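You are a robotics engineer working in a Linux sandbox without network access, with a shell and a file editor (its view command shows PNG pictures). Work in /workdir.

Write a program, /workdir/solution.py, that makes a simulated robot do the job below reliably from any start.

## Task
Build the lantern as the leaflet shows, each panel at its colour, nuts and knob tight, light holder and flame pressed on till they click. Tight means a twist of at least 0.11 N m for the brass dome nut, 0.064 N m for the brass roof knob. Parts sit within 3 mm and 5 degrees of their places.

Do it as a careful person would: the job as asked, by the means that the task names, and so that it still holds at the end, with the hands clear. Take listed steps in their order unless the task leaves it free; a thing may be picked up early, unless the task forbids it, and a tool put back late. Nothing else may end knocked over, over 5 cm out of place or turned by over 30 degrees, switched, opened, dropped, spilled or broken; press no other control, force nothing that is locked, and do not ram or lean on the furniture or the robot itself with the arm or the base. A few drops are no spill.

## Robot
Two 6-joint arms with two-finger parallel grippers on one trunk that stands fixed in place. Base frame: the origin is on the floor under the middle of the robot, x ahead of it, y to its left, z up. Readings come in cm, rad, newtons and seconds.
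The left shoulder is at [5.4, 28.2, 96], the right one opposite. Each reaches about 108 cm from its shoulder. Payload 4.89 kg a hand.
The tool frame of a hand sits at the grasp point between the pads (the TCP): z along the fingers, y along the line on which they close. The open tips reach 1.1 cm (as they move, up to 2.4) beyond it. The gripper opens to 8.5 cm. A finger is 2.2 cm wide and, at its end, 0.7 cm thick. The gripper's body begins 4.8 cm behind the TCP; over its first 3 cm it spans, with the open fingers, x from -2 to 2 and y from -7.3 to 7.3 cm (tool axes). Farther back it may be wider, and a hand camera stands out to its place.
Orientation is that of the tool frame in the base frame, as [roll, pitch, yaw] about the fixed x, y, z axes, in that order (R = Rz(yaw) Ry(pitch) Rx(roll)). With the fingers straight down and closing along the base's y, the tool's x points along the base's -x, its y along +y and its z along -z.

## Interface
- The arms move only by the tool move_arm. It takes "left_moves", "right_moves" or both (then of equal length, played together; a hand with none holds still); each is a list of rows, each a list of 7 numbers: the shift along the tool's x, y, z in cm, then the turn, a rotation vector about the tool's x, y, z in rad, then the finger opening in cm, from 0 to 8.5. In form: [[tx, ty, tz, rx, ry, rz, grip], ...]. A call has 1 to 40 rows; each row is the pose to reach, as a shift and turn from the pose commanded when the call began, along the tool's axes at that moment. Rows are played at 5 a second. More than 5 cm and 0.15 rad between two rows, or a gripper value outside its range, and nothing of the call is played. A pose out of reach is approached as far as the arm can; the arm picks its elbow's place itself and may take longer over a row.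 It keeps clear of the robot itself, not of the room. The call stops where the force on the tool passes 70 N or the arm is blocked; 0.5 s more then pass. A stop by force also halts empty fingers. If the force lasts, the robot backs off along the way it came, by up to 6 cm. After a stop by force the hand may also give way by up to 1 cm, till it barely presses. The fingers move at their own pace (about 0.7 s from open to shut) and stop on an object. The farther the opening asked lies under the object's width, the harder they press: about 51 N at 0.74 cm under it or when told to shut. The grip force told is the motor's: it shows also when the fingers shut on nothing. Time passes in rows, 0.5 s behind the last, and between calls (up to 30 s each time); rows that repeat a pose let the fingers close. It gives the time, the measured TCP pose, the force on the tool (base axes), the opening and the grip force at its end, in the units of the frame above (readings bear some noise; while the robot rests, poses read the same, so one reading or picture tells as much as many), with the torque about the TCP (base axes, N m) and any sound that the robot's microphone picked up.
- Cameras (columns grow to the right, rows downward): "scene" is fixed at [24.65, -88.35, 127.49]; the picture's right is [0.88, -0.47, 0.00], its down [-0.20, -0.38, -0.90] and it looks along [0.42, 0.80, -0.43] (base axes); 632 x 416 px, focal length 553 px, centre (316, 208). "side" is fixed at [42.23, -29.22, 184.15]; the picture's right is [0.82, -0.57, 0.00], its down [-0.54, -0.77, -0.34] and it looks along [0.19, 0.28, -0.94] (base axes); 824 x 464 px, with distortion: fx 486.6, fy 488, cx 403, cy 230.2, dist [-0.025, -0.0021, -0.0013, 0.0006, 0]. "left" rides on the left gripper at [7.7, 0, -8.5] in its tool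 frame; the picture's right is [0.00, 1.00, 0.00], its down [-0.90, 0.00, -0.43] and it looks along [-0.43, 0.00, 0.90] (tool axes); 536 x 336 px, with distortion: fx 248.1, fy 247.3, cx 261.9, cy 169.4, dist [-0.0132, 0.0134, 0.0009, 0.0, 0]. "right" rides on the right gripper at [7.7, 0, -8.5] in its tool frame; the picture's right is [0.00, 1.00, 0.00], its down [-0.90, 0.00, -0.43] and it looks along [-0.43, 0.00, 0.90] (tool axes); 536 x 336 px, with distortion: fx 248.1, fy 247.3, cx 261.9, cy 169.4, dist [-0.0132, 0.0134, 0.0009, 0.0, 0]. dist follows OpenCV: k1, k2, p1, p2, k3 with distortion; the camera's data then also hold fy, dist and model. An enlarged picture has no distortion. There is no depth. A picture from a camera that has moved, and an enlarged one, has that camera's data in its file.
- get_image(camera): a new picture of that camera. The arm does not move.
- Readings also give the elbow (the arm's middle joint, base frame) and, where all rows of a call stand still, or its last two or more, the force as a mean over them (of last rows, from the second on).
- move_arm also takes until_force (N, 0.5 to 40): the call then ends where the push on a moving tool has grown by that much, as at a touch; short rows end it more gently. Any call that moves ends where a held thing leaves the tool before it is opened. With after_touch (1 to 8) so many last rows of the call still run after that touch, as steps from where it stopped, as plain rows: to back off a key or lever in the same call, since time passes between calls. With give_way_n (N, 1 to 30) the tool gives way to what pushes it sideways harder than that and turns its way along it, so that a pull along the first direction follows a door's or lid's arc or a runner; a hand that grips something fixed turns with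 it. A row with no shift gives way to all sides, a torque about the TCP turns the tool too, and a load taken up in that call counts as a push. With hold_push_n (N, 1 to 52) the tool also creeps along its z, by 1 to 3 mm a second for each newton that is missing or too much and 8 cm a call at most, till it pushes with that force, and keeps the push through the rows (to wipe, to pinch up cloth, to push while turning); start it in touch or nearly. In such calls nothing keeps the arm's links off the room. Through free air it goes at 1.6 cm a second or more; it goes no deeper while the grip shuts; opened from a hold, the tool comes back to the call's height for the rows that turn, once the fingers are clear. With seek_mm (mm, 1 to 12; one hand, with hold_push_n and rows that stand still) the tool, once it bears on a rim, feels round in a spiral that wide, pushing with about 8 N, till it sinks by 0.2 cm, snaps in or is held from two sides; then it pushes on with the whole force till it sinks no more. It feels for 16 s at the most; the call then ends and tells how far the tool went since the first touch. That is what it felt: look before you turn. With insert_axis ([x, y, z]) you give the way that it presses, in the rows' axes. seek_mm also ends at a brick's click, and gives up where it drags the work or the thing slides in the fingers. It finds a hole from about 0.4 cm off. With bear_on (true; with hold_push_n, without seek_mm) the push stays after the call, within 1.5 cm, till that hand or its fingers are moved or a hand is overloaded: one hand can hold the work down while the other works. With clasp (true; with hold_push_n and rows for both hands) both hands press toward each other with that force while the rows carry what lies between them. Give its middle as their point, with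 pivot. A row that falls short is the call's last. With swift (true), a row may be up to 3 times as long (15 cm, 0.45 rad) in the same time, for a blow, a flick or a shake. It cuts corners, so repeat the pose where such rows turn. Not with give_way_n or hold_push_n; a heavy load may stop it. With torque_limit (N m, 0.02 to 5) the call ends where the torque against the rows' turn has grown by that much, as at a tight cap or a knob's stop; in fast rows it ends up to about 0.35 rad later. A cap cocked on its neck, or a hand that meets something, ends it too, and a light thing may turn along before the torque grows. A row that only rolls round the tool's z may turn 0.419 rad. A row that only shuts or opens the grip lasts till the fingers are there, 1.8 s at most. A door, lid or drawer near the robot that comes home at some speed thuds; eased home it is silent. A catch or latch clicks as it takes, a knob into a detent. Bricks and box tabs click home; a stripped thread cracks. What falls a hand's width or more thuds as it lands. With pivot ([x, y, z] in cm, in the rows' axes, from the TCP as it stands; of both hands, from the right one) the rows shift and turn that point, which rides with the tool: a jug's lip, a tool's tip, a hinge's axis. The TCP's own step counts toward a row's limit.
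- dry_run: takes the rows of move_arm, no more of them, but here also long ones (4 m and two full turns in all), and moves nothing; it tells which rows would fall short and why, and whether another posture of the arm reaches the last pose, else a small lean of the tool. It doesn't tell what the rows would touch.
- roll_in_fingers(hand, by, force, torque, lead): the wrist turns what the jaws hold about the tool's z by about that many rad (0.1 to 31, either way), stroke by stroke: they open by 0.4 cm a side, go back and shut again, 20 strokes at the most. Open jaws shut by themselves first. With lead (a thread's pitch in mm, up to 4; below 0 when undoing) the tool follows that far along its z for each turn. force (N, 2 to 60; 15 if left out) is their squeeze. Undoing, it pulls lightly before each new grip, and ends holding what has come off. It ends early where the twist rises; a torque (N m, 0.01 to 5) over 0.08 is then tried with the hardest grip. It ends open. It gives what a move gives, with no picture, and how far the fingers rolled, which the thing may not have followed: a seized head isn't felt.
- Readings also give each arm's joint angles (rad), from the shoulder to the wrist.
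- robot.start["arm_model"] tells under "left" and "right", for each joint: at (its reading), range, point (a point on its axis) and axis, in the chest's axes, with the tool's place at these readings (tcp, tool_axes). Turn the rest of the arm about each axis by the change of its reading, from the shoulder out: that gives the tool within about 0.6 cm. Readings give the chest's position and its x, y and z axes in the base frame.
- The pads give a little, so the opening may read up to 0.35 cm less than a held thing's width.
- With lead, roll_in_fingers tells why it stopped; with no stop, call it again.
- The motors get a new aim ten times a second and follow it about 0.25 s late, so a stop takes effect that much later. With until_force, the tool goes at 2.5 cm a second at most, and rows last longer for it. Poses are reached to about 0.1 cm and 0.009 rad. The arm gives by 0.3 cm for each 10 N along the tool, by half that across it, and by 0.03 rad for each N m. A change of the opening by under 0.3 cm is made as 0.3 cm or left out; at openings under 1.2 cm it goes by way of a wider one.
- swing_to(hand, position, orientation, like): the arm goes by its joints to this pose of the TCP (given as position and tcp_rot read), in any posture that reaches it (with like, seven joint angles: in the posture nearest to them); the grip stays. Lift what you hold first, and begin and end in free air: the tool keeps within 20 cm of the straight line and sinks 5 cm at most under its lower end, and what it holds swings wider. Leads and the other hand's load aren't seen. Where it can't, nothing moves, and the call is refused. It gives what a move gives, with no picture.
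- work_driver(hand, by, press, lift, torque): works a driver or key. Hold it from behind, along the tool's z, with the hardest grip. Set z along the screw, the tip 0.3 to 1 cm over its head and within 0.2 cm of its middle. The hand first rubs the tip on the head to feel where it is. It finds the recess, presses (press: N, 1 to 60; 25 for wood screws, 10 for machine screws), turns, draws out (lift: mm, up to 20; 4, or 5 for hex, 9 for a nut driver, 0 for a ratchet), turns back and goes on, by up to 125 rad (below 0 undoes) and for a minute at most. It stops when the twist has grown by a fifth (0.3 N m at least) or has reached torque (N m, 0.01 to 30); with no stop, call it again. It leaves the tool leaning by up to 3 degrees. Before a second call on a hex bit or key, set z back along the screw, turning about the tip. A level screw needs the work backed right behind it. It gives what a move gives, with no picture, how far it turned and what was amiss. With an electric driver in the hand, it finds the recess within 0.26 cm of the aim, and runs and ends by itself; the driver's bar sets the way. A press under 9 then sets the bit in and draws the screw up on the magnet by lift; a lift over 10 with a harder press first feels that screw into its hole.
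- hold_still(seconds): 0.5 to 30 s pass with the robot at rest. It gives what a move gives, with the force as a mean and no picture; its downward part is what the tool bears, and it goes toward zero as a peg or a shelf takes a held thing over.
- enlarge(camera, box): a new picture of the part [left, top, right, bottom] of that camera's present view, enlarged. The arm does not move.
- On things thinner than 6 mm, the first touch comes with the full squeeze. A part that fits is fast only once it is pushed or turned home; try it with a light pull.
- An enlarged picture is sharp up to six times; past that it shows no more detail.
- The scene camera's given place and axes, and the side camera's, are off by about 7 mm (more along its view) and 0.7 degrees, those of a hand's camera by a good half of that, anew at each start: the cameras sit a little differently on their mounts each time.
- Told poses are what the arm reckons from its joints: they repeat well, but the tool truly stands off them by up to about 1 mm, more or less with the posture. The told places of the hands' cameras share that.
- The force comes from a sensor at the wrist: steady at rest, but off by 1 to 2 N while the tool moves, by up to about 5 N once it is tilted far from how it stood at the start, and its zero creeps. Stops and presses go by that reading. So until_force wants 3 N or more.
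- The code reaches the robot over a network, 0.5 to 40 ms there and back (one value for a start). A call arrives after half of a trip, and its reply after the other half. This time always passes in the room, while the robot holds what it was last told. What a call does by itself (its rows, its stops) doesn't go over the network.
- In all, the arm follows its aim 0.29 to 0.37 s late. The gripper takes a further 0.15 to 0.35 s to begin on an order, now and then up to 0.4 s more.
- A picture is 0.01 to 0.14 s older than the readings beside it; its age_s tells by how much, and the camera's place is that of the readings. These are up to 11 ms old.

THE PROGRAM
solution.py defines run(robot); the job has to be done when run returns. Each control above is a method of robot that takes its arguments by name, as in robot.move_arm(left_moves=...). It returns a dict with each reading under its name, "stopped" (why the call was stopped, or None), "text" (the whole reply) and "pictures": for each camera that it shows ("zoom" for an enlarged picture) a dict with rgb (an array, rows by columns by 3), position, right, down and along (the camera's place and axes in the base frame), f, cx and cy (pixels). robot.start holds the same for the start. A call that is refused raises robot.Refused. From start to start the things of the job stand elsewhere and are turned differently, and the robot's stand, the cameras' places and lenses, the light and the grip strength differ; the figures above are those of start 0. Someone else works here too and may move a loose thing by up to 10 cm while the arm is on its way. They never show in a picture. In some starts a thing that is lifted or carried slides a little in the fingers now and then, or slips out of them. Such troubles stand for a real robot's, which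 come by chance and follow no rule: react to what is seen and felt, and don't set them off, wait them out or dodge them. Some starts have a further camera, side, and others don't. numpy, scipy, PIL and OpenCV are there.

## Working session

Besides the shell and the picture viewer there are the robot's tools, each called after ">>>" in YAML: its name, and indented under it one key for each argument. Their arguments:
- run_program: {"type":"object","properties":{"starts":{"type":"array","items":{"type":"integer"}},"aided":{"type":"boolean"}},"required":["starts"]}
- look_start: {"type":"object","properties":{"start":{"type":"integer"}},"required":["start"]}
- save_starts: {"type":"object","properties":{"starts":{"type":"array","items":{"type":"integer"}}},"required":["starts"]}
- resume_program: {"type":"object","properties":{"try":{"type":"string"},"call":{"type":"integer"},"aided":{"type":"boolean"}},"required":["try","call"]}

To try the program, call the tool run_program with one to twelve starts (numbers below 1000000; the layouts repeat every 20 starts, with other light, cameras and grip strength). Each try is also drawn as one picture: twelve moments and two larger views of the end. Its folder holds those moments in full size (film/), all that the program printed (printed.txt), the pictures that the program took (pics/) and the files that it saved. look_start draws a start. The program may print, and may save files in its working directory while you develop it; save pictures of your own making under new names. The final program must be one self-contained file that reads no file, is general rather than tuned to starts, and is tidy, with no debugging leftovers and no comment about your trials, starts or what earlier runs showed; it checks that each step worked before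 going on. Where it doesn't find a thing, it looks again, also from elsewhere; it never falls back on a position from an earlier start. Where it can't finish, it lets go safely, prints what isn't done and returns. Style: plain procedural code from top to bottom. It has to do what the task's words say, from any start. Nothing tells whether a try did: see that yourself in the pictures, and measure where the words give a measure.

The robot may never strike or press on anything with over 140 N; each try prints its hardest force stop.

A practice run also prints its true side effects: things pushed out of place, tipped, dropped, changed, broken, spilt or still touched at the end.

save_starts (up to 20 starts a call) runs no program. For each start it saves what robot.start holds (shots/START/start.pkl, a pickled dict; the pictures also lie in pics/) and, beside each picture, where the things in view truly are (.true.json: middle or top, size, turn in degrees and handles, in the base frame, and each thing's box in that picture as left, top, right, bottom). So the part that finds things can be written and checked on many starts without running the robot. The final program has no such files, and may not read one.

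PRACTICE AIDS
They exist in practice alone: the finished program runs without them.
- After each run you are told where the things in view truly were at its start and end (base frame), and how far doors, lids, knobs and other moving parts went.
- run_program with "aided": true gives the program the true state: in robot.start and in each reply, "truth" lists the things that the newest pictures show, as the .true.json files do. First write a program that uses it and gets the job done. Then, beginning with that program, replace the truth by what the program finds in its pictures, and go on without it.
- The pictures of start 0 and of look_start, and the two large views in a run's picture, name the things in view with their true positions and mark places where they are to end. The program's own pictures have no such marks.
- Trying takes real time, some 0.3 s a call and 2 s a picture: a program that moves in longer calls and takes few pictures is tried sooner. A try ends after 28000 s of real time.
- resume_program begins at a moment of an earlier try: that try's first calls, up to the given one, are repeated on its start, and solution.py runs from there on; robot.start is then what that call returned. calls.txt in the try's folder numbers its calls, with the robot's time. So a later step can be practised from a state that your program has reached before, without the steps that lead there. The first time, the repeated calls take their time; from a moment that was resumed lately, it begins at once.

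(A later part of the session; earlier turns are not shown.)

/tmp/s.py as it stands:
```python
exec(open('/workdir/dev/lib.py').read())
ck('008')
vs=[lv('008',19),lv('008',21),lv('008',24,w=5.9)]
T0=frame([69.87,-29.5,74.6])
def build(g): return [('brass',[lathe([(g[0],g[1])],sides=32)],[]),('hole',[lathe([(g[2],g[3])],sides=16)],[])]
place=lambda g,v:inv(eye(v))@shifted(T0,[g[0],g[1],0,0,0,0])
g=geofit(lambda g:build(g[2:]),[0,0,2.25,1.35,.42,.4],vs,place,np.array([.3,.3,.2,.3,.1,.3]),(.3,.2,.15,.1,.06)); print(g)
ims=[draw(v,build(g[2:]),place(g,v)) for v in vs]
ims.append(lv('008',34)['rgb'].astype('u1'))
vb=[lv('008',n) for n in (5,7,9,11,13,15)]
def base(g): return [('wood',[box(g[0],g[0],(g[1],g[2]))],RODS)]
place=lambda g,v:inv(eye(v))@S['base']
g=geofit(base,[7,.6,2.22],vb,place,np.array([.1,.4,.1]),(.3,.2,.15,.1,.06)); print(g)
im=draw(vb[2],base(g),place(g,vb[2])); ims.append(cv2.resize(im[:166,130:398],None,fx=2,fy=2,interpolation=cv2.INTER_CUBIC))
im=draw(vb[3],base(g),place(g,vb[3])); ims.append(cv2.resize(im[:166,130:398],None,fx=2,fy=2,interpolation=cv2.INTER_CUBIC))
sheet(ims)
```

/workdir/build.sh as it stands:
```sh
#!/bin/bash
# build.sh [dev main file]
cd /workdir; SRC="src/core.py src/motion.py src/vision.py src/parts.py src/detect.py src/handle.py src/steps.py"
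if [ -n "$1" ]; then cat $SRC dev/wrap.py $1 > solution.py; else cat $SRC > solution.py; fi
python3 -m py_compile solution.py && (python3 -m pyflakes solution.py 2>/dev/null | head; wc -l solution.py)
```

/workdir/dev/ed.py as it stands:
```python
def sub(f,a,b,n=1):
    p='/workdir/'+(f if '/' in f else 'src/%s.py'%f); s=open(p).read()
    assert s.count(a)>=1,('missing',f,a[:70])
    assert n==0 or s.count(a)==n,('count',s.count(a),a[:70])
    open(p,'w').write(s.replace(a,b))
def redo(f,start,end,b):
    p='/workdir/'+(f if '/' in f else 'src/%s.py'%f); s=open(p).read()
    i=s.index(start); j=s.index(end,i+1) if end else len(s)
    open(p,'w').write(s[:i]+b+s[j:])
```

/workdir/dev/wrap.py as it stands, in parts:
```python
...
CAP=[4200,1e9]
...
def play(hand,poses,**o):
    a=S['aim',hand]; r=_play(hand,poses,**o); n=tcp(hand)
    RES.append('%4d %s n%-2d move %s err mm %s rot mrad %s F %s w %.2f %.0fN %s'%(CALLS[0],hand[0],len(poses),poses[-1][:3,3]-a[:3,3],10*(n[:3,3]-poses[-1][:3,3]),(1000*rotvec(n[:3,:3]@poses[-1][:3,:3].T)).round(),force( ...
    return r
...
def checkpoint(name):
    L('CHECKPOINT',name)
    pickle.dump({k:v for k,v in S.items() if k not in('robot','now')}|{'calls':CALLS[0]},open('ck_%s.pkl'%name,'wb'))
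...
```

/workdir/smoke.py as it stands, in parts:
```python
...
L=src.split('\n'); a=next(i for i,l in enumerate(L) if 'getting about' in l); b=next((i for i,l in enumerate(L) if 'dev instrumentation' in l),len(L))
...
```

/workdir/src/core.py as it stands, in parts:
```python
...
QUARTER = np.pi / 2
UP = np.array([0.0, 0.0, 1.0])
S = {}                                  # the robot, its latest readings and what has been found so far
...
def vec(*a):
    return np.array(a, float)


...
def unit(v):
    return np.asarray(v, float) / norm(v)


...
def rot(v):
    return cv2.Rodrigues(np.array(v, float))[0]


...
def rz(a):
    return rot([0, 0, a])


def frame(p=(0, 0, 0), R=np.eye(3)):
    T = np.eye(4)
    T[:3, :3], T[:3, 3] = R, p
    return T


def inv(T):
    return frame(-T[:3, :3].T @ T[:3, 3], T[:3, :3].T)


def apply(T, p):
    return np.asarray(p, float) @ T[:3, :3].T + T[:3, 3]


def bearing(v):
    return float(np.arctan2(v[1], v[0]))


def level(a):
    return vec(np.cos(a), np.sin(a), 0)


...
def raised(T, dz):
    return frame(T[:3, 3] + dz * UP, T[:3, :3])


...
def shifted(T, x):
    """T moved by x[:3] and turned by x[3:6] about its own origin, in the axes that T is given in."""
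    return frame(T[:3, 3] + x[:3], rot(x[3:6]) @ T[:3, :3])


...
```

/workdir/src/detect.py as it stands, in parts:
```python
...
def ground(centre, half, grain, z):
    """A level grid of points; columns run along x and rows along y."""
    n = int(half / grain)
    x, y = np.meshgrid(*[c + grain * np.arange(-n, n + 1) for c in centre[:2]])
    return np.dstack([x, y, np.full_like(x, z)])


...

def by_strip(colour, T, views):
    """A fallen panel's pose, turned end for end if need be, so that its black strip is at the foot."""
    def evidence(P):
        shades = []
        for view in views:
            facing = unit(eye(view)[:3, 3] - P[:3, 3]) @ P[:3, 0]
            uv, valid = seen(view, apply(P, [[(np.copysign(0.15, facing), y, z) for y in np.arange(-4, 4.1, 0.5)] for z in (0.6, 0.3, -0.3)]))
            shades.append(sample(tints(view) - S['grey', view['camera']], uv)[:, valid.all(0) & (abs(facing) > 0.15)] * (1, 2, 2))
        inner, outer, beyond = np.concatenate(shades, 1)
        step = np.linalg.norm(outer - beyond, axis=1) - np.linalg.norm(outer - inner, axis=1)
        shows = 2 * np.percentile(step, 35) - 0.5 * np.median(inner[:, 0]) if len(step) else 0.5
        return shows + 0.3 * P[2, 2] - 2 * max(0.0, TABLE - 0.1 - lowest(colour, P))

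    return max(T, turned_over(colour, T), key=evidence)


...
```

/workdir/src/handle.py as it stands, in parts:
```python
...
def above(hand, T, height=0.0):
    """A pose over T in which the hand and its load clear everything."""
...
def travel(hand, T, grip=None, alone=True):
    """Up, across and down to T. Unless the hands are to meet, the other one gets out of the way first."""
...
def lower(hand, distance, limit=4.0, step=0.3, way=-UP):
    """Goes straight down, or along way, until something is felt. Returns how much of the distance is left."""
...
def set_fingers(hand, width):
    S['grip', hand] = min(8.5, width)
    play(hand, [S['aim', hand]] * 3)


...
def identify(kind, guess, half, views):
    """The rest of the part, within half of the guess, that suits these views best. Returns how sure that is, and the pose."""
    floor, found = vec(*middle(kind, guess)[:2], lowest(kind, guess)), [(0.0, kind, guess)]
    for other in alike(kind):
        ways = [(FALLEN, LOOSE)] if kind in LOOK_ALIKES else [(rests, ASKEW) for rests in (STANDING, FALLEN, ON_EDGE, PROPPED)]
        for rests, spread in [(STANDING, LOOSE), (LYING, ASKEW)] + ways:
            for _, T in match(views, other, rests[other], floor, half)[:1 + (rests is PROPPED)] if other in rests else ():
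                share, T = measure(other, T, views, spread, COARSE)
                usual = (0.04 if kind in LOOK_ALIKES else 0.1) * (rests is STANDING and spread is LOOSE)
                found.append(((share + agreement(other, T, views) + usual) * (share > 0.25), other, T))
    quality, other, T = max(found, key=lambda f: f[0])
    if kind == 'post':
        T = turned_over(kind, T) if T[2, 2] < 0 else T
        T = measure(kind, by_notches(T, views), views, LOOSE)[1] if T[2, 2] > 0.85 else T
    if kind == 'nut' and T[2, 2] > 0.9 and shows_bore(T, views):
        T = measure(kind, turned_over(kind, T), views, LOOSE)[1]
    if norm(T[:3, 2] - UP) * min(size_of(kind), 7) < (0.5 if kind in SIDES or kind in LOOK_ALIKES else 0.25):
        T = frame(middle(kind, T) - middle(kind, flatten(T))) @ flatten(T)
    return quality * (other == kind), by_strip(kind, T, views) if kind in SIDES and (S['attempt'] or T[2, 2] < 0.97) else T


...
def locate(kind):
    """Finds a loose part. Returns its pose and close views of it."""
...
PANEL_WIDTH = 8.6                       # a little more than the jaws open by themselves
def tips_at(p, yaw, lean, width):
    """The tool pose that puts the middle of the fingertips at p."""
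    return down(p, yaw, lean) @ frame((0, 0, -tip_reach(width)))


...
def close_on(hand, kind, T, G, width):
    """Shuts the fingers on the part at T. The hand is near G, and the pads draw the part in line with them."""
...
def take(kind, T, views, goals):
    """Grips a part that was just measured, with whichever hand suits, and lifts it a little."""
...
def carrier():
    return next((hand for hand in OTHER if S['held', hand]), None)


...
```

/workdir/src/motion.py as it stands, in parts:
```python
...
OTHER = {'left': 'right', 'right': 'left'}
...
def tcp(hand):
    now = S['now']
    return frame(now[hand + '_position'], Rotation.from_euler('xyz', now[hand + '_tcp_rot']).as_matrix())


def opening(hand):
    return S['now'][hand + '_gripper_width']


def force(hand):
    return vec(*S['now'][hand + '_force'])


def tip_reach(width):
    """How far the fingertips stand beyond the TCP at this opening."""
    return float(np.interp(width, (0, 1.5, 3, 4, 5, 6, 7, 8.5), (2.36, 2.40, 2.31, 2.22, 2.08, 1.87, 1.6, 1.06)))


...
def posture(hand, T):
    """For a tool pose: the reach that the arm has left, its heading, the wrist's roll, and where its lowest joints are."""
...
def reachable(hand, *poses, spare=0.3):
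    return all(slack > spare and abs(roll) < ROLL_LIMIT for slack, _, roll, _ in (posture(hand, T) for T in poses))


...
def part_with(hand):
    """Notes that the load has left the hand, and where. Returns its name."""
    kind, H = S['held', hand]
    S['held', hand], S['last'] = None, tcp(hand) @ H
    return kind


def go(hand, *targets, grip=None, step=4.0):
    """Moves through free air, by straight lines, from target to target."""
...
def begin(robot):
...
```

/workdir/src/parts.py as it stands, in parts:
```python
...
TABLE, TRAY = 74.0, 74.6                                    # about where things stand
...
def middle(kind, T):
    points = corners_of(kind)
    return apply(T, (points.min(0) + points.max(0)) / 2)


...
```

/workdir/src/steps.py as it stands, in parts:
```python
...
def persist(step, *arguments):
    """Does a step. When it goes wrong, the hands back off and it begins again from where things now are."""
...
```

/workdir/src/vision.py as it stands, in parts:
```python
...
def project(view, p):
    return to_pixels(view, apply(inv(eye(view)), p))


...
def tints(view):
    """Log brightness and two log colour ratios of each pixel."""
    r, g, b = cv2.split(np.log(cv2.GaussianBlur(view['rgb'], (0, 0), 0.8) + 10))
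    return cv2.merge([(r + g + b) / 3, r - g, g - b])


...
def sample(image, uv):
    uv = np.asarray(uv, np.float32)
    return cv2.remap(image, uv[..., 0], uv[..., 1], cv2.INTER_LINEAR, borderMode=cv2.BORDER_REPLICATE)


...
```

```bash
cd /workdir && cat > /tmp/e3.py <<'EOF'
exec(open('/workdir/dev/ed.py').read())
sub('detect','def by_strip(','''def shows_stud(T, views):
    """Whether what seems a standing roof has its bright stud, which the corner of a dark tray has not."""
    shades = [sample(tints(view), project(view, apply(T, ground((0, 0), 0.9, 0.06, 4.4))))[..., 0] for view in views]
    return np.mean([np.percentile(light, 98) - np.median(light) for light in shades]) > 0.3


def by_strip(''')
sub('handle',"    if kind == 'nut' and T[2, 2] > 0.9 and shows_bore","    if kind == 'roof' and T[2, 2] > 0.9 and not shows_stud(T, views):\n        quality -= 0.5\n    if kind == 'nut' and T[2, 2] > 0.9 and shows_bore")
EOF
python3 /tmp/e3.py
cat > dev/x5.py <<'EOF'

class Done(Exception): pass
PAR={}
_edge=edge_grips
def edge_grips(kind,T):
    g=_edge(kind,T); out=[]
    for n,(c,G) in enumerate(g):
        side,al=(1,-1)[n//6],(0,-3,3)[n//2%3]
        if abs(al)==PAR['along']:
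            toward=-np.sign(G[2,1])*0+np.sign(G[2,1])*G[:3,1]
            out.append((c-2*toward[:2]@unit((PAR['home']-middle(kind,T))[:2]+1e-6),G))
    return out
def rubbing(T, G):
    side = np.sign(G[2, 1])
    across, tilt = level(bearing(side * G[:3, 1])), np.arcsin(abs(G[2, 1]))
    tip = frame(apply(G, (0, -4.25 * side, tip_reach(8.5))))
    along = apply(inv(T), tip[:3, 3])[2]
    near, far = sorted((apply(T, (0, y, along)) - tip[:3, 3] for y in (PANEL_WIDTH / 2, -PANEL_WIDTH / 2)), key=across.dot)
    way, turn = PAR['way'] + max(0.0, near[2]) * np.tan(tilt), tilt - np.arcsin(np.clip(far[2] - 0.3, 0, 5) / 8.5)+PAR['over']
    return [shifted(tip, np.r_[(way + PAR['run'] * t) * across, turn * np.clip(1.6 * t - 0.5, 0, 1) * np.cross(UP, across)]) @ inv(tip) @ G
            for t in np.linspace(0, 1, 26)]
def straddle(hand, kind, T):
    poses = rubbing(T, S['aim', hand]); z0=tcp(hand)[2,3]
    go(hand, poses[0], step=0.2)
    play(hand, poses[:1] * 8 + poses, hold_push_n=PAR['push'] + force(hand)[2])
    G=tcp(hand); tips=[apply(G,(0,s*4.3,tip_reach(8.5)))[2] for s in (-np.sign(poses[0][2,1]),np.sign(poses[0][2,1]))]
    txt='TRIAL push %d along %d run %.1f over %.2f %s w %.2f tips %.2f %.2f F %s'%(PAR['push'],PAR['along'],PAR['run'],PAR['over'],hand[0],opening(hand),*tips,force(hand).round(1))
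    try: close_on(hand,kind,T,G,PANEL_WIDTH); ok='OK w %.2f'%opening(hand)
    except Trouble: ok='FAIL'
    S['held',hand]=None; L(txt,ok)
    set_fingers(hand,8.5)
    A=S['aim',hand]; side=np.sign(poses[0][2,1]); across=level(bearing(side*A[:3,1])); tip=frame(apply(A,(0,-4.25*side,tip_reach(8.5))))
    try:
        play(hand,[shifted(tip,np.r_[0.4*t*across,-0.2*t*np.cross(UP,across)])@inv(tip)@A for t in np.linspace(0,1,12)],hold_push_n=14)
        go(hand,frame(1.5*UP-0.6*across)@S['aim',hand])
    except Trouble: pass
    raise Done()
def main(robot):
    begin(robot); r=random.Random(int(np.asarray(robot.start['pictures']['scene']['rgb'],float).sum())); CAP[0]=900
    persist(get_bearings); checkpoint('prep')
    home=vec(*(S['leaflet']-(27,-3,0))[:2],TABLE); PAR.update(home=home,along=0,way=1.0,run=1.3,over=0,push=6)
    h='left'; tilt=0.11
    for push in (5,10,15,22):
        G=frame(home,rot([tilt,0,0]))@tips_at((0,4.25,0),0,0,8.5)
        travel(h,raised(G,1.5),grip=8.5); lower(h,2.0,3.0,0.2); A=S['aim',h]; out=[]
        for d in (0,0.25,0.25,0.5):
            A=S['aim',h]; play(h,[frame((0,d*t,0))@A for t in np.linspace(0,1,8)],hold_push_n=push+0.); out.append('%.2f F%s z%.2f'%(opening(h),force(h)[1:].round(1),tcp(h)[2,3]))
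        L('RUB',push,' | '.join(out)); go(h,raised(S['aim',h],2))
    def lay():
        if not carrier(): take('blue',*locate('blue'),[])
        hand=carrier(); H=S['held',hand][1]
        P=min((frame(home+(0,-6*s,1.0),rz(s*QUARTER)@rot([0,0.45,0])@rz(b)) for s in(1,-1) for b in (0,np.pi)),key=lambda P:abs(posture(hand,P@inv(H))[2])+9*(not reachable(hand,P@inv(H))))
        travel(hand,P@inv(H)); lower(hand,2.0,3.0,0.2); part_with(hand); set_fingers(hand,6.0); go(hand,S['aim',hand]@frame((0,0,-7)))
    persist(lay); last=S['last']
    for n in range(12):
        PAR.update(push=r.choice((6,11,16,22)),along=r.choice((0,0,3)),over=r.choice((0,0.02)),**r.choice((dict(way=1.0,run=1.3),dict(way=0.7,run=0.8))))
        S.update(last=last,failed=[],attempt=1)
        try:
            for hand in OTHER: go(hand,above(hand,S['aim',hand]))
            T,V=locate('blue'); last=T; take('blue',T,V,[])
            L('TRIAL other grip'); persist(lay); last=S['last']
        except Done: pass
        except Trouble as e: L('TRIAL trouble',e)
EOF
./build.sh dev/x5.py; cat smoke.py | head -60 | cut -c1-200
```

```text
2128 solution.py
"""runs solution.py on a mock robot to catch plain programming errors; smoke.py [trouble rate] [seeds]"""
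import sys,os,pickle,random,inspect,numpy as np,io,contextlib
from scipy.spatial.transform import Rotation
rate=float(sys.argv[1]) if len(sys.argv)>1 else 0; seeds=int(sys.argv[2]) if len(sys.argv)>2 else 1
src=open('/workdir/solution.py').read(); os.makedirs('/tmp/smoke',exist_ok=True); os.chdir('/tmp/smoke')
hit=set()
def tracer(fr,ev,arg):
    if fr.f_code.co_filename!='solution.py' or fr.f_code.co_name in FAST: return None
    def loc(fr,ev,arg):
        hit.add(fr.f_lineno); return loc
    return loc
FAST={'vec','norm','unit','wrap','rot','rotvec','rz','frame','inv','apply','bearing','level','posture','<genexpr>','<lambda>','reachable','hand_gap','hand_boxes','filled','box','lowest','clearance','<
def callers(): 
    f=sys._getframe(); out=[]
    while f: out.append(f); f=f.f_back
    return out
for seed in range(seeds):
    rnd=random.Random(seed); G={}; exec(compile(src,'solution.py','exec'),G); S=G['S']
    frame,apply,rz,vec=G['frame'],G['apply'],G['rz'],G['vec']
    start=pickle.load(open('/workdir/shots/0/start.pkl','rb')); B=vec(74+8*(seed%2),-12,74)
    start['truth']=[dict(name='lantern base',centre=[*B[:2],81.9],yaw=-90,tilt=0,foot_top_z=[74,89.7])]
    class Fake:
        class Refused(Exception): pass
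        def __init__(s):
            s.start=start; s.T={h:frame(start[h+'_position'],Rotation.from_euler('xyz',start[h+'_tcp_rot']).as_matrix()) for h in('left','right')}
            s.w={'left':8.5,'right':8.5}; s.hold={'left':0,'right':0}; s.t=0
        def rep(s,stopped=None,text=''):
            s.t+=1; r={'time':s.t,'stopped':stopped,'text':text,'pictures':{}}
            for h,T in s.T.items():
                r.update({h+'_position':list(T[:3,3]),h+'_tcp_rot':list(Rotation.from_matrix(T[:3,:3]).as_euler('xyz')),h+'_gripper_width':s.w[h],h+'_force':[0,0,0],h+'_gripper_force':50*bool(s.hold[h
            return r
        def move_arm(s,**k):
            stop=None; fs=callers(); names=[f.f_code.co_name for f in fs]
            for h in('left','right'):
                rows=k.get(h+'_moves')
                if not rows: continue
                assert 1<=len(rows)<=40 and all(type(x) is float for r in rows for x in r),rows
                prev=np.zeros(7)
                for r in np.array(rows):
                    assert np.linalg.norm(r[:3]-prev[:3])<=5 and (Rotation.from_rotvec(r[3:6]).inv()*Rotation.from_rotvec(prev[3:6])).magnitude()<=.1501 and 0<=r[6]<=8.5,(r,prev); prev=r
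                r=np.array(rows[-1])
                if 'until_force' in k and 'lower' in names:
                    up=fs[names.index('lower')+1]; n=up.f_code.co_name
                    if n in('set_down','press') or n=='seat' and 'twist' in up.f_locals or rnd.random()<rate*3:
                        d=2.5 if n=='set_down' else .6; stop='touch'; r[:3]*=max(0,1-d/max(np.linalg.norm(r[:3]),d))
                s.T[h]=s.T[h]@frame(r[:3],G['rot'](r[3:6]))
                if 'close_on' in names and fs[names.index('close_on')].f_locals['hand']==h: s.hold[h]=fs[names.index('close_on')].f_locals['width']
                if r[6]>min(8.4,s.hold[h]+.1): s.hold[h]=0
                if s.hold[h] and S['held',h] and rnd.random()<rate: s.hold[h]=0; stop='the held thing left the tool'
                s.w[h]=max(r[6],s.hold[h])
            return s.rep(stop,'heard: snap' if k.get('hold_push_n',0)>20 else '')
        def roll_in_fingers(s,**k):
            s.hold['right']=0; s.w['right']=2.6
            return s.rep(None if rnd.random()<.4 else 'the twist at the wrist rose to the torque asked for')
        def hold_still(s,**k): return s.rep()
        def enlarge(s,camera,box):
            assert 0<=box[0]<box[2]<=536 and 0<=box[1]<box[3]<=336,box
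            r=s.rep(); E=s.T[camera]@S['mount',camera]
            r['pictures']['zoom']=dict(rgb=np.full((84,134,3),120,'u1'),position=E[:3,3],right=E[:3,0],down=E[:3,1],along=E[:3,2],f=62,cx=67,cy=42); return r
    def fit(model,place,spread,views,reaches=None,x=None):
```

```bash
cd /workdir && timeout 400 python3 -u smoke.py 0.0 2 | grep -v "not run" | cut -c1-300; grep -E "RUB|TRIAL|Error" /tmp/smoke/log.txt | head -12 | cut -c1-200
```

```text
calls 318 cpu 4 real 3
calls 318 cpu 7 real 3
  41   41.0 RUB 5 8.50 F[0. 0.] z75.02 | 8.50 F[0. 0.] z75.02 | 8.50 F[0. 0.] z75.02 | 8.50 F[0. 0.] z75.02
  50   50.0 RUB 10 8.50 F[0. 0.] z75.02 | 8.50 F[0. 0.] z75.02 | 8.50 F[0. 0.] z75.02 | 8.50 F[0. 0.] z75.02
  59   59.0 RUB 15 8.50 F[0. 0.] z75.02 | 8.50 F[0. 0.] z75.02 | 8.50 F[0. 0.] z75.02 | 8.50 F[0. 0.] z75.02
  68   68.0 RUB 22 8.50 F[0. 0.] z75.02 | 8.50 F[0. 0.] z75.02 | 8.50 F[0. 0.] z75.02 | 8.50 F[0. 0.] z75.02
 104  104.0 TRIAL other grip
 123  123.0 TRIAL other grip
 142  142.0 TRIAL other grip
 161  161.0 TRIAL other grip
 180  180.0 TRIAL other grip
 199  199.0 TRIAL other grip
 218  218.0 TRIAL other grip
 237  237.0 TRIAL other grip
```

>>> run_program:
  starts: [21,22,24,25,27,29,32,33,36,38]

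```text
start 21: the program ran to its end; ended at 903 s after 348 calls; force stops 0; side effects: ln panel wave is still touched; picture: runs/024_start21/film.png
truly, at the start (base frame, cm): lantern base middle [86.2, -17.1, 81.9], turned -100.0 degrees; grooved corner post middle [75.6, 11.5, 80.6], turned -90.0 degrees; yellow sun panel middle [87.8, 21.5, 80.5], turned -90.0 degrees; grooved corner post middle [75.6, 4.5, 80.6], turned 0.0 degrees; green leaf panel middle [74.2, 21.5, 80.5], turned -90.0 degrees; grooved corner post middle [84.6, 11.5, 80.6], turned 90.0 degrees; blue wave panel middle [94.6, 21.5, 80.5], turned -90.0 degrees; grooved corner post middle [84.6, 4.5, 80.6], turned -90.0 degrees; pink heart panel middle [81.0, 21.5, 80.5], turned -90.0 degrees; battery tea light middle [77.7, -42.8, 76.1], turned -37.0 degrees; lantern top frame middle [91.2, -37.6, 76.1], turned -95.0 degrees; lantern roof middle [90.0, -52.0, 77.0], turned -95.0 degrees; brass dome nut middle [73.2, -31.1, 75.5], turned -95.0 degrees; brass dome nut middle [72.8, -36.1, 75.5], turned -95.0 degrees; brass dome nut middle [70.7, -42.1, 75.5], turned 9.0 degrees; brass dome nut middle [72.0, -46.0, 75.5], turned -95.0 degrees
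truly, at the end (base frame, cm): lantern base middle [86.7, -17.1, 81.9], turned -98.0 degrees; grooved corner post middle [75.6, 11.5, 80.6], turned -90.0 degrees; yellow sun panel middle [87.8, 21.5, 80.5], turned -90.0 degrees; grooved corner post middle [75.6, 4.5, 80.6], turned 0.0 degrees; green leaf panel middle [74.2, 21.5, 80.5], turned -90.0 degrees; grooved corner post middle [84.6, 11.5, 80.6], turned 90.0 degrees; blue wave panel middle [85.7, 43.1, 92.3], turned -180.0 degrees; grooved corner post middle [84.6, 4.5, 80.6], turned -90.0 degrees; pink heart panel middle [81.0, 21.5, 80.5], turned -90.0 degrees; battery tea light middle [77.7, -42.8, 76.1], turned -37.0 degrees; lantern top frame middle [91.2, -37.6, 76.1], turned -95.0 degrees; lantern roof middle [90.0, -52.0, 77.0], turned -95.0 degrees; brass dome nut middle [73.2, -31.1, 75.5], turned -95.0 degrees; brass dome nut middle [72.8, -36.1, 75.5], turned -95.0 degrees; brass dome nut middle [70.7, -42.1, 75.5], turned 9.0 degrees; brass dome nut middle [72.0, -46.0, 75.5], turned -95.0 degrees
TIME UP
calls 348 cpu 324 real 1868

start 22: the program ran to its end; ended at 516 s after 263 calls; force stops 0; side effects: ln panel wave on the floor; picture: runs/024_start22/film.png
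truly, at the start (base frame, cm): lantern base middle [76.2, -16.1, 81.9], turned -88.0 degrees; grooved corner post middle [64.5, 15.2, 80.6], turned -96.0 degrees; yellow sun panel middle [77.6, 23.9, 80.5], turned -96.0 degrees; grooved corner post middle [63.8, 8.2, 80.6], turned -6.0 degrees; green leaf panel middle [64.1, 25.2, 80.5], turned -96.0 degrees; grooved corner post middle [73.4, 14.3, 80.6], turned 84.0 degrees; blue wave panel middle [84.4, 23.2, 80.5], turned -96.0 degrees; grooved corner post middle [72.8, 7.3, 80.6], turned -96.0 degrees; pink heart panel middle [70.9, 24.6, 80.5], turned -96.0 degrees; battery tea light middle [69.2, -41.2, 76.1], turned -86.0 degrees; lantern top frame middle [80.6, -36.3, 76.1], turned -86.0 degrees; lantern roof middle [84.1, -50.9, 77.0], turned -111.0 degrees; brass dome nut middle [61.8, -32.7, 75.5], turned -86.0 degrees; brass dome nut middle [59.8, -39.4, 75.5], turned 94.0 degrees; brass dome nut middle [64.3, -40.9, 75.5], turned -114.0 degrees; brass dome nut middle [67.5, -45.9, 75.5], turned 99.0 degrees
truly, at the end (base frame, cm): lantern base middle [76.2, -16.1, 81.9], turned -88.0 degrees; grooved corner post middle [64.5, 15.2, 80.6], turned -96.0 degrees; yellow sun panel middle [77.6, 23.9, 80.5], turned -96.0 degrees; grooved corner post middle [63.9, 8.2, 80.6], turned -6.0 degrees; green leaf panel middle [64.0, 25.3, 80.5], turned -96.0 degrees; grooved corner post middle [73.5, 14.3, 80.6], turned 84.0 degrees; blue wave panel middle [28.4, 55.2, 0.1], turned 103.0 degrees; grooved corner post middle [72.8, 7.3, 80.6], turned -96.0 degrees; pink heart panel middle [70.8, 24.6, 80.5], turned -96.0 degrees; battery tea light middle [69.2, -41.2, 76.1], turned -86.0 degrees; lantern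 top frame middle [80.6, -36.3, 76.1], turned -86.0 degrees; lantern roof middle [84.1, -50.9, 77.0], turned -111.0 degrees; brass dome nut middle [61.8, -32.7, 75.5], turned -86.0 degrees; brass dome nut middle [59.8, -39.4, 75.5], turned 94.0 degrees; brass dome nut middle [64.3, -40.9, 75.5], turned -114.0 degrees; brass dome nut middle [67.5, -45.9, 75.5], turned 99.0 degrees
FAILED n.py", line 2119, in main
    persist(lay); last=S['last']
    ~~~~~~~^^^^^
  File "solution.py", line 1875, in persist
    raise Trouble(troubles[-1])
<run_path>.Trouble: the blue is not to be found

calls 263 cpu 96 real 677

start 24: the program ran to its end; ended at 901 s after 333 calls; force stops 0; side effects: ln panel wave is still touched; picture: runs/024_start24/film.png
truly, at the start (base frame, cm): lantern base middle [71.9, -16.5, 81.9], turned -93.0 degrees; grooved corner post middle [61.5, 13.6, 80.6], turned -89.0 degrees; yellow sun panel middle [73.5, 23.8, 80.5], turned -89.0 degrees; grooved corner post middle [61.6, 6.6, 80.6], turned 1.0 degrees; green leaf panel middle [59.9, 23.5, 80.5], turned -89.0 degrees; grooved corner post middle [70.5, 13.8, 80.6], turned 91.0 degrees; blue wave panel middle [80.3, 24.0, 80.5], turned -89.0 degrees; grooved corner post middle [70.6, 6.8, 80.6], turned -89.0 degrees; pink heart panel middle [66.7, 23.7, 80.5], turned -89.0 degrees; battery tea light middle [64.8, -40.8, 76.1], turned -86.0 degrees; lantern top frame middle [76.3, -35.9, 76.1], turned -86.0 degrees; lantern roof middle [77.3, -50.4, 77.0], turned -86.0 degrees; brass dome nut middle [59.0, -30.0, 75.5], turned 20.0 degrees; brass dome nut middle [58.2, -39.8, 75.5], turned 27.0 degrees; brass dome nut middle [57.9, -44.4, 75.5], turned -173.0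 degrees; brass dome nut middle [61.4, -49.4, 75.5], turned -40.0 degrees
truly, at the end (base frame, cm): lantern base middle [72.0, -16.5, 81.9], turned -93.0 degrees; grooved corner post middle [61.6, 13.6, 80.6], turned -89.0 degrees; yellow sun panel middle [73.5, 23.8, 80.5], turned -89.0 degrees; grooved corner post middle [61.7, 6.6, 80.6], turned 1.0 degrees; green leaf panel middle [59.9, 23.6, 80.5], turned -89.0 degrees; grooved corner post middle [70.6, 13.8, 80.6], turned 91.0 degrees; blue wave panel middle [50.3, 49.0, 107.0], turned 90.0 degrees; grooved corner post middle [70.7, 6.8, 80.6], turned -89.0 degrees; pink heart panel middle [66.7, 23.7, 80.5], turned -89.0 degrees; battery tea light middle [64.8, -40.8, 76.1], turned -86.0 degrees; lantern top frame middle [76.3, -35.9, 76.1], turned -86.0 degrees; lantern roof middle [77.3, -50.4, 77.0], turned -86.0 degrees; brass dome nut middle [59.0, -30.0, 75.5], turned 20.0 degrees; brass dome nut middle [58.2, -39.8, 75.5], turned 27.0 degrees; brass dome nut middle [57.9, -44.4, 75.5], turned -173.0 degrees; brass dome nut middle [61.4, -49.4, 75.5], turned -40.0 degrees
TIME UP
calls 333 cpu 337 real 1797

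start 25: the program ran to its end; ended at 901 s after 331 calls; force stops 0; side effects: ln panel wave is still touched; picture: runs/024_start25/film.png
truly, at the start (base frame, cm): lantern base middle [75.3, -20.9, 81.9], turned -86.0 degrees; grooved corner post middle [63.4, 7.5, 80.6], turned -89.0 degrees; yellow sun panel middle [75.4, 17.8, 80.5], turned -89.0 degrees; grooved corner post middle [63.5, 0.5, 80.6], turned 1.0 degrees; green leaf panel middle [61.8, 17.5, 80.5], turned -89.0 degrees; grooved corner post middle [72.4, 7.7, 80.6], turned 91.0 degrees; blue wave panel middle [82.2, 17.9, 80.5], turned -89.0 degrees; grooved corner post middle [72.5, 0.7, 80.6], turned -89.0 degrees; pink heart panel middle [68.6, 17.6, 80.5], turned -89.0 degrees; battery tea light middle [71.3, -44.9, 76.1], turned -91.0 degrees; lantern top frame middle [83.1, -41.1, 76.1], turned -91.0 degrees; lantern roof middle [87.5, -53.8, 77.0], turned 87.0 degrees; brass dome nut middle [63.6, -37.0, 75.5], turned -173.0 degrees; brass dome nut middle [64.6, -40.8, 75.5], turned -91.0 degrees; brass dome nut middle [66.5, -49.9, 75.5], turned 58.0 degrees; brass dome nut middle [61.8, -52.0, 75.5], turned 13.0 degrees
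truly, at the end (base frame, cm): lantern base middle [75.3, -20.9, 81.9], turned -86.0 degrees; grooved corner post middle [63.4, 7.5, 80.6], turned -89.0 degrees; yellow sun panel middle [75.4, 17.8, 80.5], turned -89.0 degrees; grooved corner post middle [63.6, 0.5, 80.6], turned 1.0 degrees; green leaf panel middle [61.8, 17.5, 80.5], turned -89.0 degrees; grooved corner post middle [72.4, 7.7, 80.6], turned 91.0 degrees; blue wave panel middle [50.1, 49.0, 107.1], turned 90.0 degrees; grooved corner post middle [72.6, 0.7, 80.6], turned -89.0 degrees; pink heart panel middle [68.6, 17.6, 80.5], turned -89.0 degrees; battery tea light middle [71.3, -44.9, 76.1], turned -91.0 degrees; lantern top frame middle [83.1, -41.1, 76.1], turned -91.0 degrees; lantern roof middle [87.5, -53.8, 77.0], turned 87.0 degrees; brass dome nut middle [63.6, -37.0, 75.5], turned -173.0 degrees; brass dome nut middle [64.6, -40.8, 75.5], turned -91.0 degrees; brass dome nut middle [66.5, -49.9, 75.5], turned 58.0 degrees; brass dome nut middle [61.8, -52.0, 75.5], turned 13.0 degrees
TIME UP
calls 331 cpu 335 real 1856

start 27: the program ran to its end; ended at 900 s after 404 calls; force stops 0; side effects: none; picture: runs/024_start27/film.png
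truly, at the start (base frame, cm): lantern base middle [79.8, -15.6, 81.9], turned -86.0 degrees; grooved corner post middle [71.4, 14.7, 80.6], turned -92.0 degrees; yellow sun panel middle [83.9, 24.4, 80.5], turned -92.0 degrees; grooved corner post middle [71.2, 7.7, 80.6], turned -2.0 degrees; green leaf panel middle [70.3, 24.8, 80.5], turned -92.0 degrees; grooved corner post middle [80.4, 14.5, 80.6], turned 88.0 degrees; blue wave panel middle [90.7, 24.2, 80.5], turned -92.0 degrees; grooved corner post middle [80.2, 7.5, 80.6], turned -92.0 degrees; pink heart panel middle [77.1, 24.6, 80.5], turned -92.0 degrees; battery tea light middle [74.0, -44.2, 76.1], turned 117.0 degrees; lantern top frame middle [87.2, -36.8, 76.1], turned -96.0 degrees; lantern roof middle [85.7, -51.2, 77.0], turned -96.0 degrees; brass dome nut middle [71.0, -30.0, 75.5], turned -149.0 degrees; brass dome nut middle [68.8, -34.9, 75.5], turned -96.0 degrees; brass dome nut middle [68.3, -39.9, 75.5], turned -96.0 degrees; brass dome nut middle [65.8, -46.1, 75.5], turned 141.0 degrees
truly, at the end (base frame, cm): lantern base middle [79.8, -15.6, 81.9], turned -86.0 degrees; grooved corner post middle [72.8, 14.2, 80.6], turned -95.0 degrees; yellow sun panel middle [85.5, 23.2, 80.5], turned -95.0 degrees; grooved corner post middle [72.1, 7.3, 80.6], turned -5.0 degrees; green leaf panel middle [72.2, 24.3, 80.5], turned -95.0 degrees; grooved corner post middle [81.7, 13.4, 80.6], turned 85.0 degrees; blue wave panel middle [88.5, 21.9, 79.8], turned -95.0 degrees; grooved corner post middle [81.1, 6.4, 80.6], turned -95.0 degrees; pink heart panel middle [78.9, 23.7, 80.5], turned -95.0 degrees; battery tea light middle [74.0, -44.2, 76.1], turned 117.0 degrees; lantern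 top frame middle [87.2, -36.8, 76.1], turned -96.0 degrees; lantern roof middle [85.7, -51.2, 77.0], turned -96.0 degrees; brass dome nut middle [71.0, -30.0, 75.5], turned -149.0 degrees; brass dome nut middle [68.8, -34.9, 75.5], turned -96.0 degrees; brass dome nut middle [68.3, -39.9, 75.5], turned -96.0 degrees; brass dome nut middle [65.8, -46.1, 75.5], turned 141.0 degrees
TIME UP
calls 404 cpu 247 real 1332

start 29: the program ran to its end; ended at 902 s after 360 calls; force stops 0; side effects: ln panel wave is still touched; picture: runs/024_start29/film.png
truly, at the start (base frame, cm): lantern base middle [75.9, -3.2, 81.9], turned -79.0 degrees; grooved corner post middle [66.7, 27.6, 80.6], turned -89.0 degrees; yellow sun panel middle [78.7, 37.8, 80.5], turned -89.0 degrees; grooved corner post middle [66.8, 20.6, 80.6], turned 1.0 degrees; green leaf panel middle [65.1, 37.6, 80.5], turned -89.0 degrees; grooved corner post middle [75.7, 27.8, 80.6], turned 91.0 degrees; blue wave panel middle [85.5, 38.0, 80.5], turned -89.0 degrees; grooved corner post middle [75.8, 20.8, 80.6], turned -89.0 degrees; pink heart panel middle [71.9, 37.7, 80.5], turned -89.0 degrees; battery tea light middle [67.9, -26.0, 76.1], turned -37.0 degrees; lantern top frame middle [81.6, -23.5, 76.1], turned -90.0 degrees; lantern roof middle [79.3, -36.7, 77.0], turned -93.0 degrees; brass dome nut middle [63.1, -18.5, 75.5], turned -90.0 degrees; brass dome nut middle [63.1, -23.5, 75.5], turned -90.0 degrees; brass dome nut middle [63.1, -28.5, 75.5], turned -90.0 degrees; brass dome nut middle [60.6, -33.2, 75.5], turned -111.0 degrees
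truly, at the end (base frame, cm): lantern base middle [76.8, -2.9, 81.9], turned -74.0 degrees; grooved corner post middle [66.8, 27.7, 80.6], turned -89.0 degrees; yellow sun panel middle [78.8, 37.8, 80.5], turned -89.0 degrees; grooved corner post middle [66.9, 20.7, 80.6], turned 1.0 degrees; green leaf panel middle [65.2, 37.7, 80.5], turned -89.0 degrees; grooved corner post middle [75.8, 27.8, 80.6], turned 91.0 degrees; blue wave panel middle [47.3, 49.0, 107.0], turned 90.0 degrees; grooved corner post middle [75.9, 20.8, 80.6], turned -89.0 degrees; pink heart panel middle [72.0, 37.8, 80.5], turned -89.0 degrees; battery tea light middle [67.9, -26.0, 76.1], turned -37.0 degrees; lantern top frame middle [81.6, -23.5, 76.1], turned -90.0 degrees; lantern roof middle [79.3, -36.7, 77.0], turned -93.0 degrees; brass dome nut middle [63.1, -18.5, 75.5], turned -90.0 degrees; brass dome nut middle [63.1, -23.5, 75.5], turned -90.0 degrees; brass dome nut middle [63.1, -28.5, 75.5], turned -90.0 degrees; brass dome nut middle [60.6, -33.2, 75.5], turned -111.0 degrees
TIME UP
calls 360 cpu 280 real 1754

start 32: the program ran to its end; ended at 901 s after 335 calls; force stops 0; side effects: ln panel wave is still touched; picture: runs/024_start32/film.png
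truly, at the start (base frame, cm): lantern base middle [76.8, -16.4, 81.9], turned -94.0 degrees; grooved corner post middle [64.9, 14.8, 80.6], turned -98.0 degrees; yellow sun panel middle [78.3, 23.1, 80.5], turned -98.0 degrees; grooved corner post middle [63.9, 7.9, 80.6], turned -8.0 degrees; green leaf panel middle [64.8, 24.9, 80.5], turned -98.0 degrees; grooved corner post middle [73.8, 13.6, 80.6], turned 82.0 degrees; blue wave panel middle [85.1, 22.2, 80.5], turned -98.0 degrees; grooved corner post middle [72.8, 6.7, 80.6], turned -98.0 degrees; pink heart panel middle [71.6, 24.0, 80.5], turned -98.0 degrees; battery tea light middle [67.2, -40.0, 76.1], turned -174.0 degrees; lantern top frame middle [80.4, -36.4, 76.1], turned -93.0 degrees; lantern roof middle [79.5, -50.9, 77.0], turned -93.0 degrees; brass dome nut middle [62.2, -30.3, 75.5], turned -93.0 degrees; brass dome nut middle [61.9, -35.3, 75.5], turned -93.0 degrees; brass dome nut middle [60.4, -44.8, 75.5], turned -165.0 degrees; brass dome nut middle [65.0, -48.0, 75.5], turned 123.0 degrees
truly, at the end (base frame, cm): lantern base middle [76.8, -16.4, 81.9], turned -94.0 degrees; grooved corner post middle [64.9, 14.8, 80.6], turned -98.0 degrees; yellow sun panel middle [78.2, 23.1, 80.5], turned -98.0 degrees; grooved corner post middle [64.0, 7.9, 80.6], turned -8.0 degrees; green leaf panel middle [64.8, 24.9, 80.5], turned -98.0 degrees; grooved corner post middle [73.8, 13.6, 80.6], turned 82.0 degrees; blue wave panel middle [80.6, 30.9, 92.3], turned 90.0 degrees; grooved corner post middle [72.9, 6.7, 80.6], turned -98.0 degrees; pink heart panel middle [71.5, 24.0, 80.5], turned -98.0 degrees; battery tea light middle [67.2, -40.0, 76.1], turned -174.0 degrees; lantern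 top frame middle [80.4, -36.4, 76.1], turned -93.0 degrees; lantern roof middle [79.5, -50.9, 77.0], turned -93.0 degrees; brass dome nut middle [62.2, -30.3, 75.5], turned -93.0 degrees; brass dome nut middle [61.9, -35.3, 75.5], turned -93.0 degrees; brass dome nut middle [60.4, -44.8, 75.5], turned -165.0 degrees; brass dome nut middle [65.0, -48.0, 75.5], turned 123.0 degrees
TIME UP
calls 335 cpu 341 real 1942

start 33: the program ran to its end; ended at 273 s after 128 calls; force stops 0; side effects: none; picture: runs/024_start33/film.png
truly, at the start (base frame, cm): lantern base middle [71.8, -7.5, 81.9], turned -97.0 degrees; grooved corner post middle [60.4, 26.1, 80.6], turned -96.0 degrees; yellow sun panel middle [73.6, 34.8, 80.5], turned -96.0 degrees; grooved corner post middle [59.7, 19.2, 80.6], turned -6.0 degrees; green leaf panel middle [60.0, 36.2, 80.5], turned -96.0 degrees; grooved corner post middle [69.3, 25.2, 80.6], turned 84.0 degrees; blue wave panel middle [80.3, 34.1, 80.5], turned -96.0 degrees; grooved corner post middle [68.6, 18.3, 80.6], turned -96.0 degrees; pink heart panel middle [66.8, 35.5, 80.5], turned -96.0 degrees; battery tea light middle [64.8, -32.5, 76.1], turned -90.0 degrees; lantern top frame middle [76.6, -28.5, 76.1], turned -90.0 degrees; lantern roof middle [76.6, -43.0, 77.0], turned -90.0 degrees; brass dome nut middle [53.2, -18.4, 74.9], turned -4.0 degrees; brass dome nut middle [58.1, -28.5, 75.5], turned -90.0 degrees; brass dome nut middle [58.1, -33.5, 75.5], turned -90.0 degrees; brass dome nut middle [58.1, -38.5, 75.5], turned -90.0 degrees
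truly, at the end (base frame, cm): lantern base middle [71.8, -7.5, 81.9], turned -97.0 degrees; grooved corner post middle [60.4, 26.1, 80.6], turned -96.0 degrees; yellow sun panel middle [73.6, 34.8, 80.5], turned -96.0 degrees; grooved corner post middle [59.7, 19.2, 80.6], turned -6.0 degrees; green leaf panel middle [60.1, 36.2, 80.5], turned -96.0 degrees; grooved corner post middle [69.4, 25.2, 80.6], turned 84.0 degrees; blue wave panel middle [51.2, 2.9, 74.1], turned -108.0 degrees; grooved corner post middle [68.7, 18.3, 80.6], turned -96.0 degrees; pink heart panel middle [66.8, 35.5, 80.5], turned -96.0 degrees; battery tea light middle [64.8, -32.5, 76.1], turned -90.0 degrees; lantern top frame middle [76.6, -28.5, 76.1], turned -90.0 degrees; lantern roof middle [76.6, -43.0, 77.0], turned -90.0 degrees; brass dome nut middle [53.2, -18.4, 74.9], turned -4.0 degrees; brass dome nut middle [58.1, -28.5, 75.5], turned -90.0 degrees; brass dome nut middle [58.1, -33.5, 75.5], turned -90.0 degrees; brass dome nut middle [58.1, -38.5, 75.5], turned -90.0 degrees
FAILED  ~^^^^^^^^
  File "solution.py", line 1302, in take
    T, G = straddle(hand, kind, T)
           ~~~~~~~~^^^^^^^^^^^^^^^
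  File "solution.py", line 2102, in straddle
    raise Done()
<run_path>.Done

calls 128 cpu 46 real 346

start 36: the program ran to its end; ended at 916 s after 333 calls; force stops 0; side effects: ln panel wave is still touched; picture: runs/024_start36/film.png
truly, at the start (base frame, cm): lantern base middle [81.9, -11.3, 81.9], turned -92.0 degrees; grooved corner post middle [69.3, 20.9, 80.6], turned -93.0 degrees; yellow sun panel middle [82.1, 30.2, 80.5], turned -93.0 degrees; grooved corner post middle [69.0, 13.9, 80.6], turned -3.0 degrees; green leaf panel middle [68.5, 30.9, 80.5], turned -93.0 degrees; grooved corner post middle [78.3, 20.4, 80.6], turned 87.0 degrees; blue wave panel middle [88.9, 29.8, 80.5], turned -93.0 degrees; grooved corner post middle [77.9, 13.4, 80.6], turned -93.0 degrees; pink heart panel middle [75.3, 30.6, 80.5], turned -93.0 degrees; battery tea light middle [74.4, -35.7, 76.1], turned -88.0 degrees; lantern top frame middle [86.0, -31.2, 76.1], turned -88.0 degrees; lantern roof middle [86.6, -45.7, 77.0], turned -88.0 degrees; brass dome nut middle [67.3, -26.9, 75.5], turned -88.0 degrees; brass dome nut middle [67.5, -31.9, 75.5], turned -88.0 degrees; brass dome nut middle [67.7, -36.9, 75.5], turned -88.0 degrees; brass dome nut middle [72.0, -41.7, 75.5], turned -18.0 degrees
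truly, at the end (base frame, cm): lantern base middle [81.9, -11.3, 81.9], turned -92.0 degrees; grooved corner post middle [69.3, 20.9, 80.6], turned -93.0 degrees; yellow sun panel middle [82.1, 30.2, 80.5], turned -93.0 degrees; grooved corner post middle [69.0, 13.9, 80.6], turned -3.0 degrees; green leaf panel middle [68.5, 30.9, 80.5], turned -93.0 degrees; grooved corner post middle [78.3, 20.4, 80.6], turned 87.0 degrees; blue wave panel middle [50.0, 48.9, 107.2], turned 90.0 degrees; grooved corner post middle [77.9, 13.4, 80.6], turned -93.0 degrees; pink heart panel middle [75.3, 30.6, 80.5], turned -93.0 degrees; battery tea light middle [74.4, -35.7, 76.1], turned -88.0 degrees; lantern top frame middle [86.0, -31.2, 76.1], turned -88.0 degrees; lantern roof middle [86.6, -45.7, 77.0], turned -88.0 degrees; brass dome nut middle [67.3, -26.9, 75.5], turned -88.0 degrees; brass dome nut middle [67.5, -31.9, 75.5], turned -88.0 degrees; brass dome nut middle [67.7, -36.9, 75.5], turned -88.0 degrees; brass dome nut middle [72.0, -41.7, 75.5], turned -18.0 degrees
TIME UP
calls 333 cpu 372 real 1921

start 38: the program ran to its end; ended at 900 s after 347 calls; force stops 0; side effects: ln panel wave is still touched; picture: runs/024_start38/film.png
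truly, at the start (base frame, cm): lantern base middle [75.6, -20.4, 81.9], turned -89.0 degrees; grooved corner post middle [62.9, 9.9, 80.6], turned -90.0 degrees; yellow sun panel middle [75.2, 19.9, 80.5], turned -90.0 degrees; grooved corner post middle [62.9, 2.9, 80.6], turned 0.0 degrees; green leaf panel middle [61.6, 19.9, 80.5], turned -90.0 degrees; grooved corner post middle [71.9, 9.9, 80.6], turned 90.0 degrees; blue wave panel middle [82.0, 19.9, 80.5], turned -90.0 degrees; grooved corner post middle [71.9, 2.9, 80.6], turned -90.0 degrees; pink heart panel middle [68.4, 19.9, 80.5], turned -90.0 degrees; battery tea light middle [69.3, -49.0, 76.1], turned 114.0 degrees; lantern top frame middle [81.6, -43.5, 76.1], turned -90.0 degrees; lantern roof middle [81.6, -58.0, 77.0], turned -90.0 degrees; brass dome nut middle [62.6, -36.9, 75.5], turned 24.0 degrees; brass dome nut middle [60.5, -44.3, 75.5], turned 18.0 degrees; brass dome nut middle [61.0, -50.1, 75.5], turned -141.0 degrees; brass dome nut middle [63.1, -53.5, 75.5], turned -90.0 degrees
truly, at the end (base frame, cm): lantern base middle [75.6, -20.4, 81.9], turned -89.0 degrees; grooved corner post middle [63.1, 10.0, 80.6], turned -90.0 degrees; yellow sun panel middle [75.3, 19.9, 80.5], turned -90.0 degrees; grooved corner post middle [63.0, 3.0, 80.6], turned 0.0 degrees; green leaf panel middle [61.7, 20.0, 80.5], turned -90.0 degrees; grooved corner post middle [72.1, 9.9, 80.6], turned 90.0 degrees; blue wave panel middle [50.1, 48.9, 107.0], turned 90.0 degrees; grooved corner post middle [72.0, 2.9, 80.6], turned -90.0 degrees; pink heart panel middle [68.5, 19.9, 80.5], turned -90.0 degrees; battery tea light middle [69.3, -49.0, 76.1], turned 114.0 degrees; lantern top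 frame middle [81.6, -43.5, 76.1], turned -90.0 degrees; lantern roof middle [81.6, -58.0, 77.0], turned -90.0 degrees; brass dome nut middle [62.6, -36.9, 75.5], turned 24.0 degrees; brass dome nut middle [60.5, -44.3, 75.5], turned 18.0 degrees; brass dome nut middle [61.0, -50.1, 75.5], turned -141.0 degrees; brass dome nut middle [63.1, -53.5, 75.5], turned -90.0 degrees
TIME UP
calls 347 cpu 317 real 1746
```

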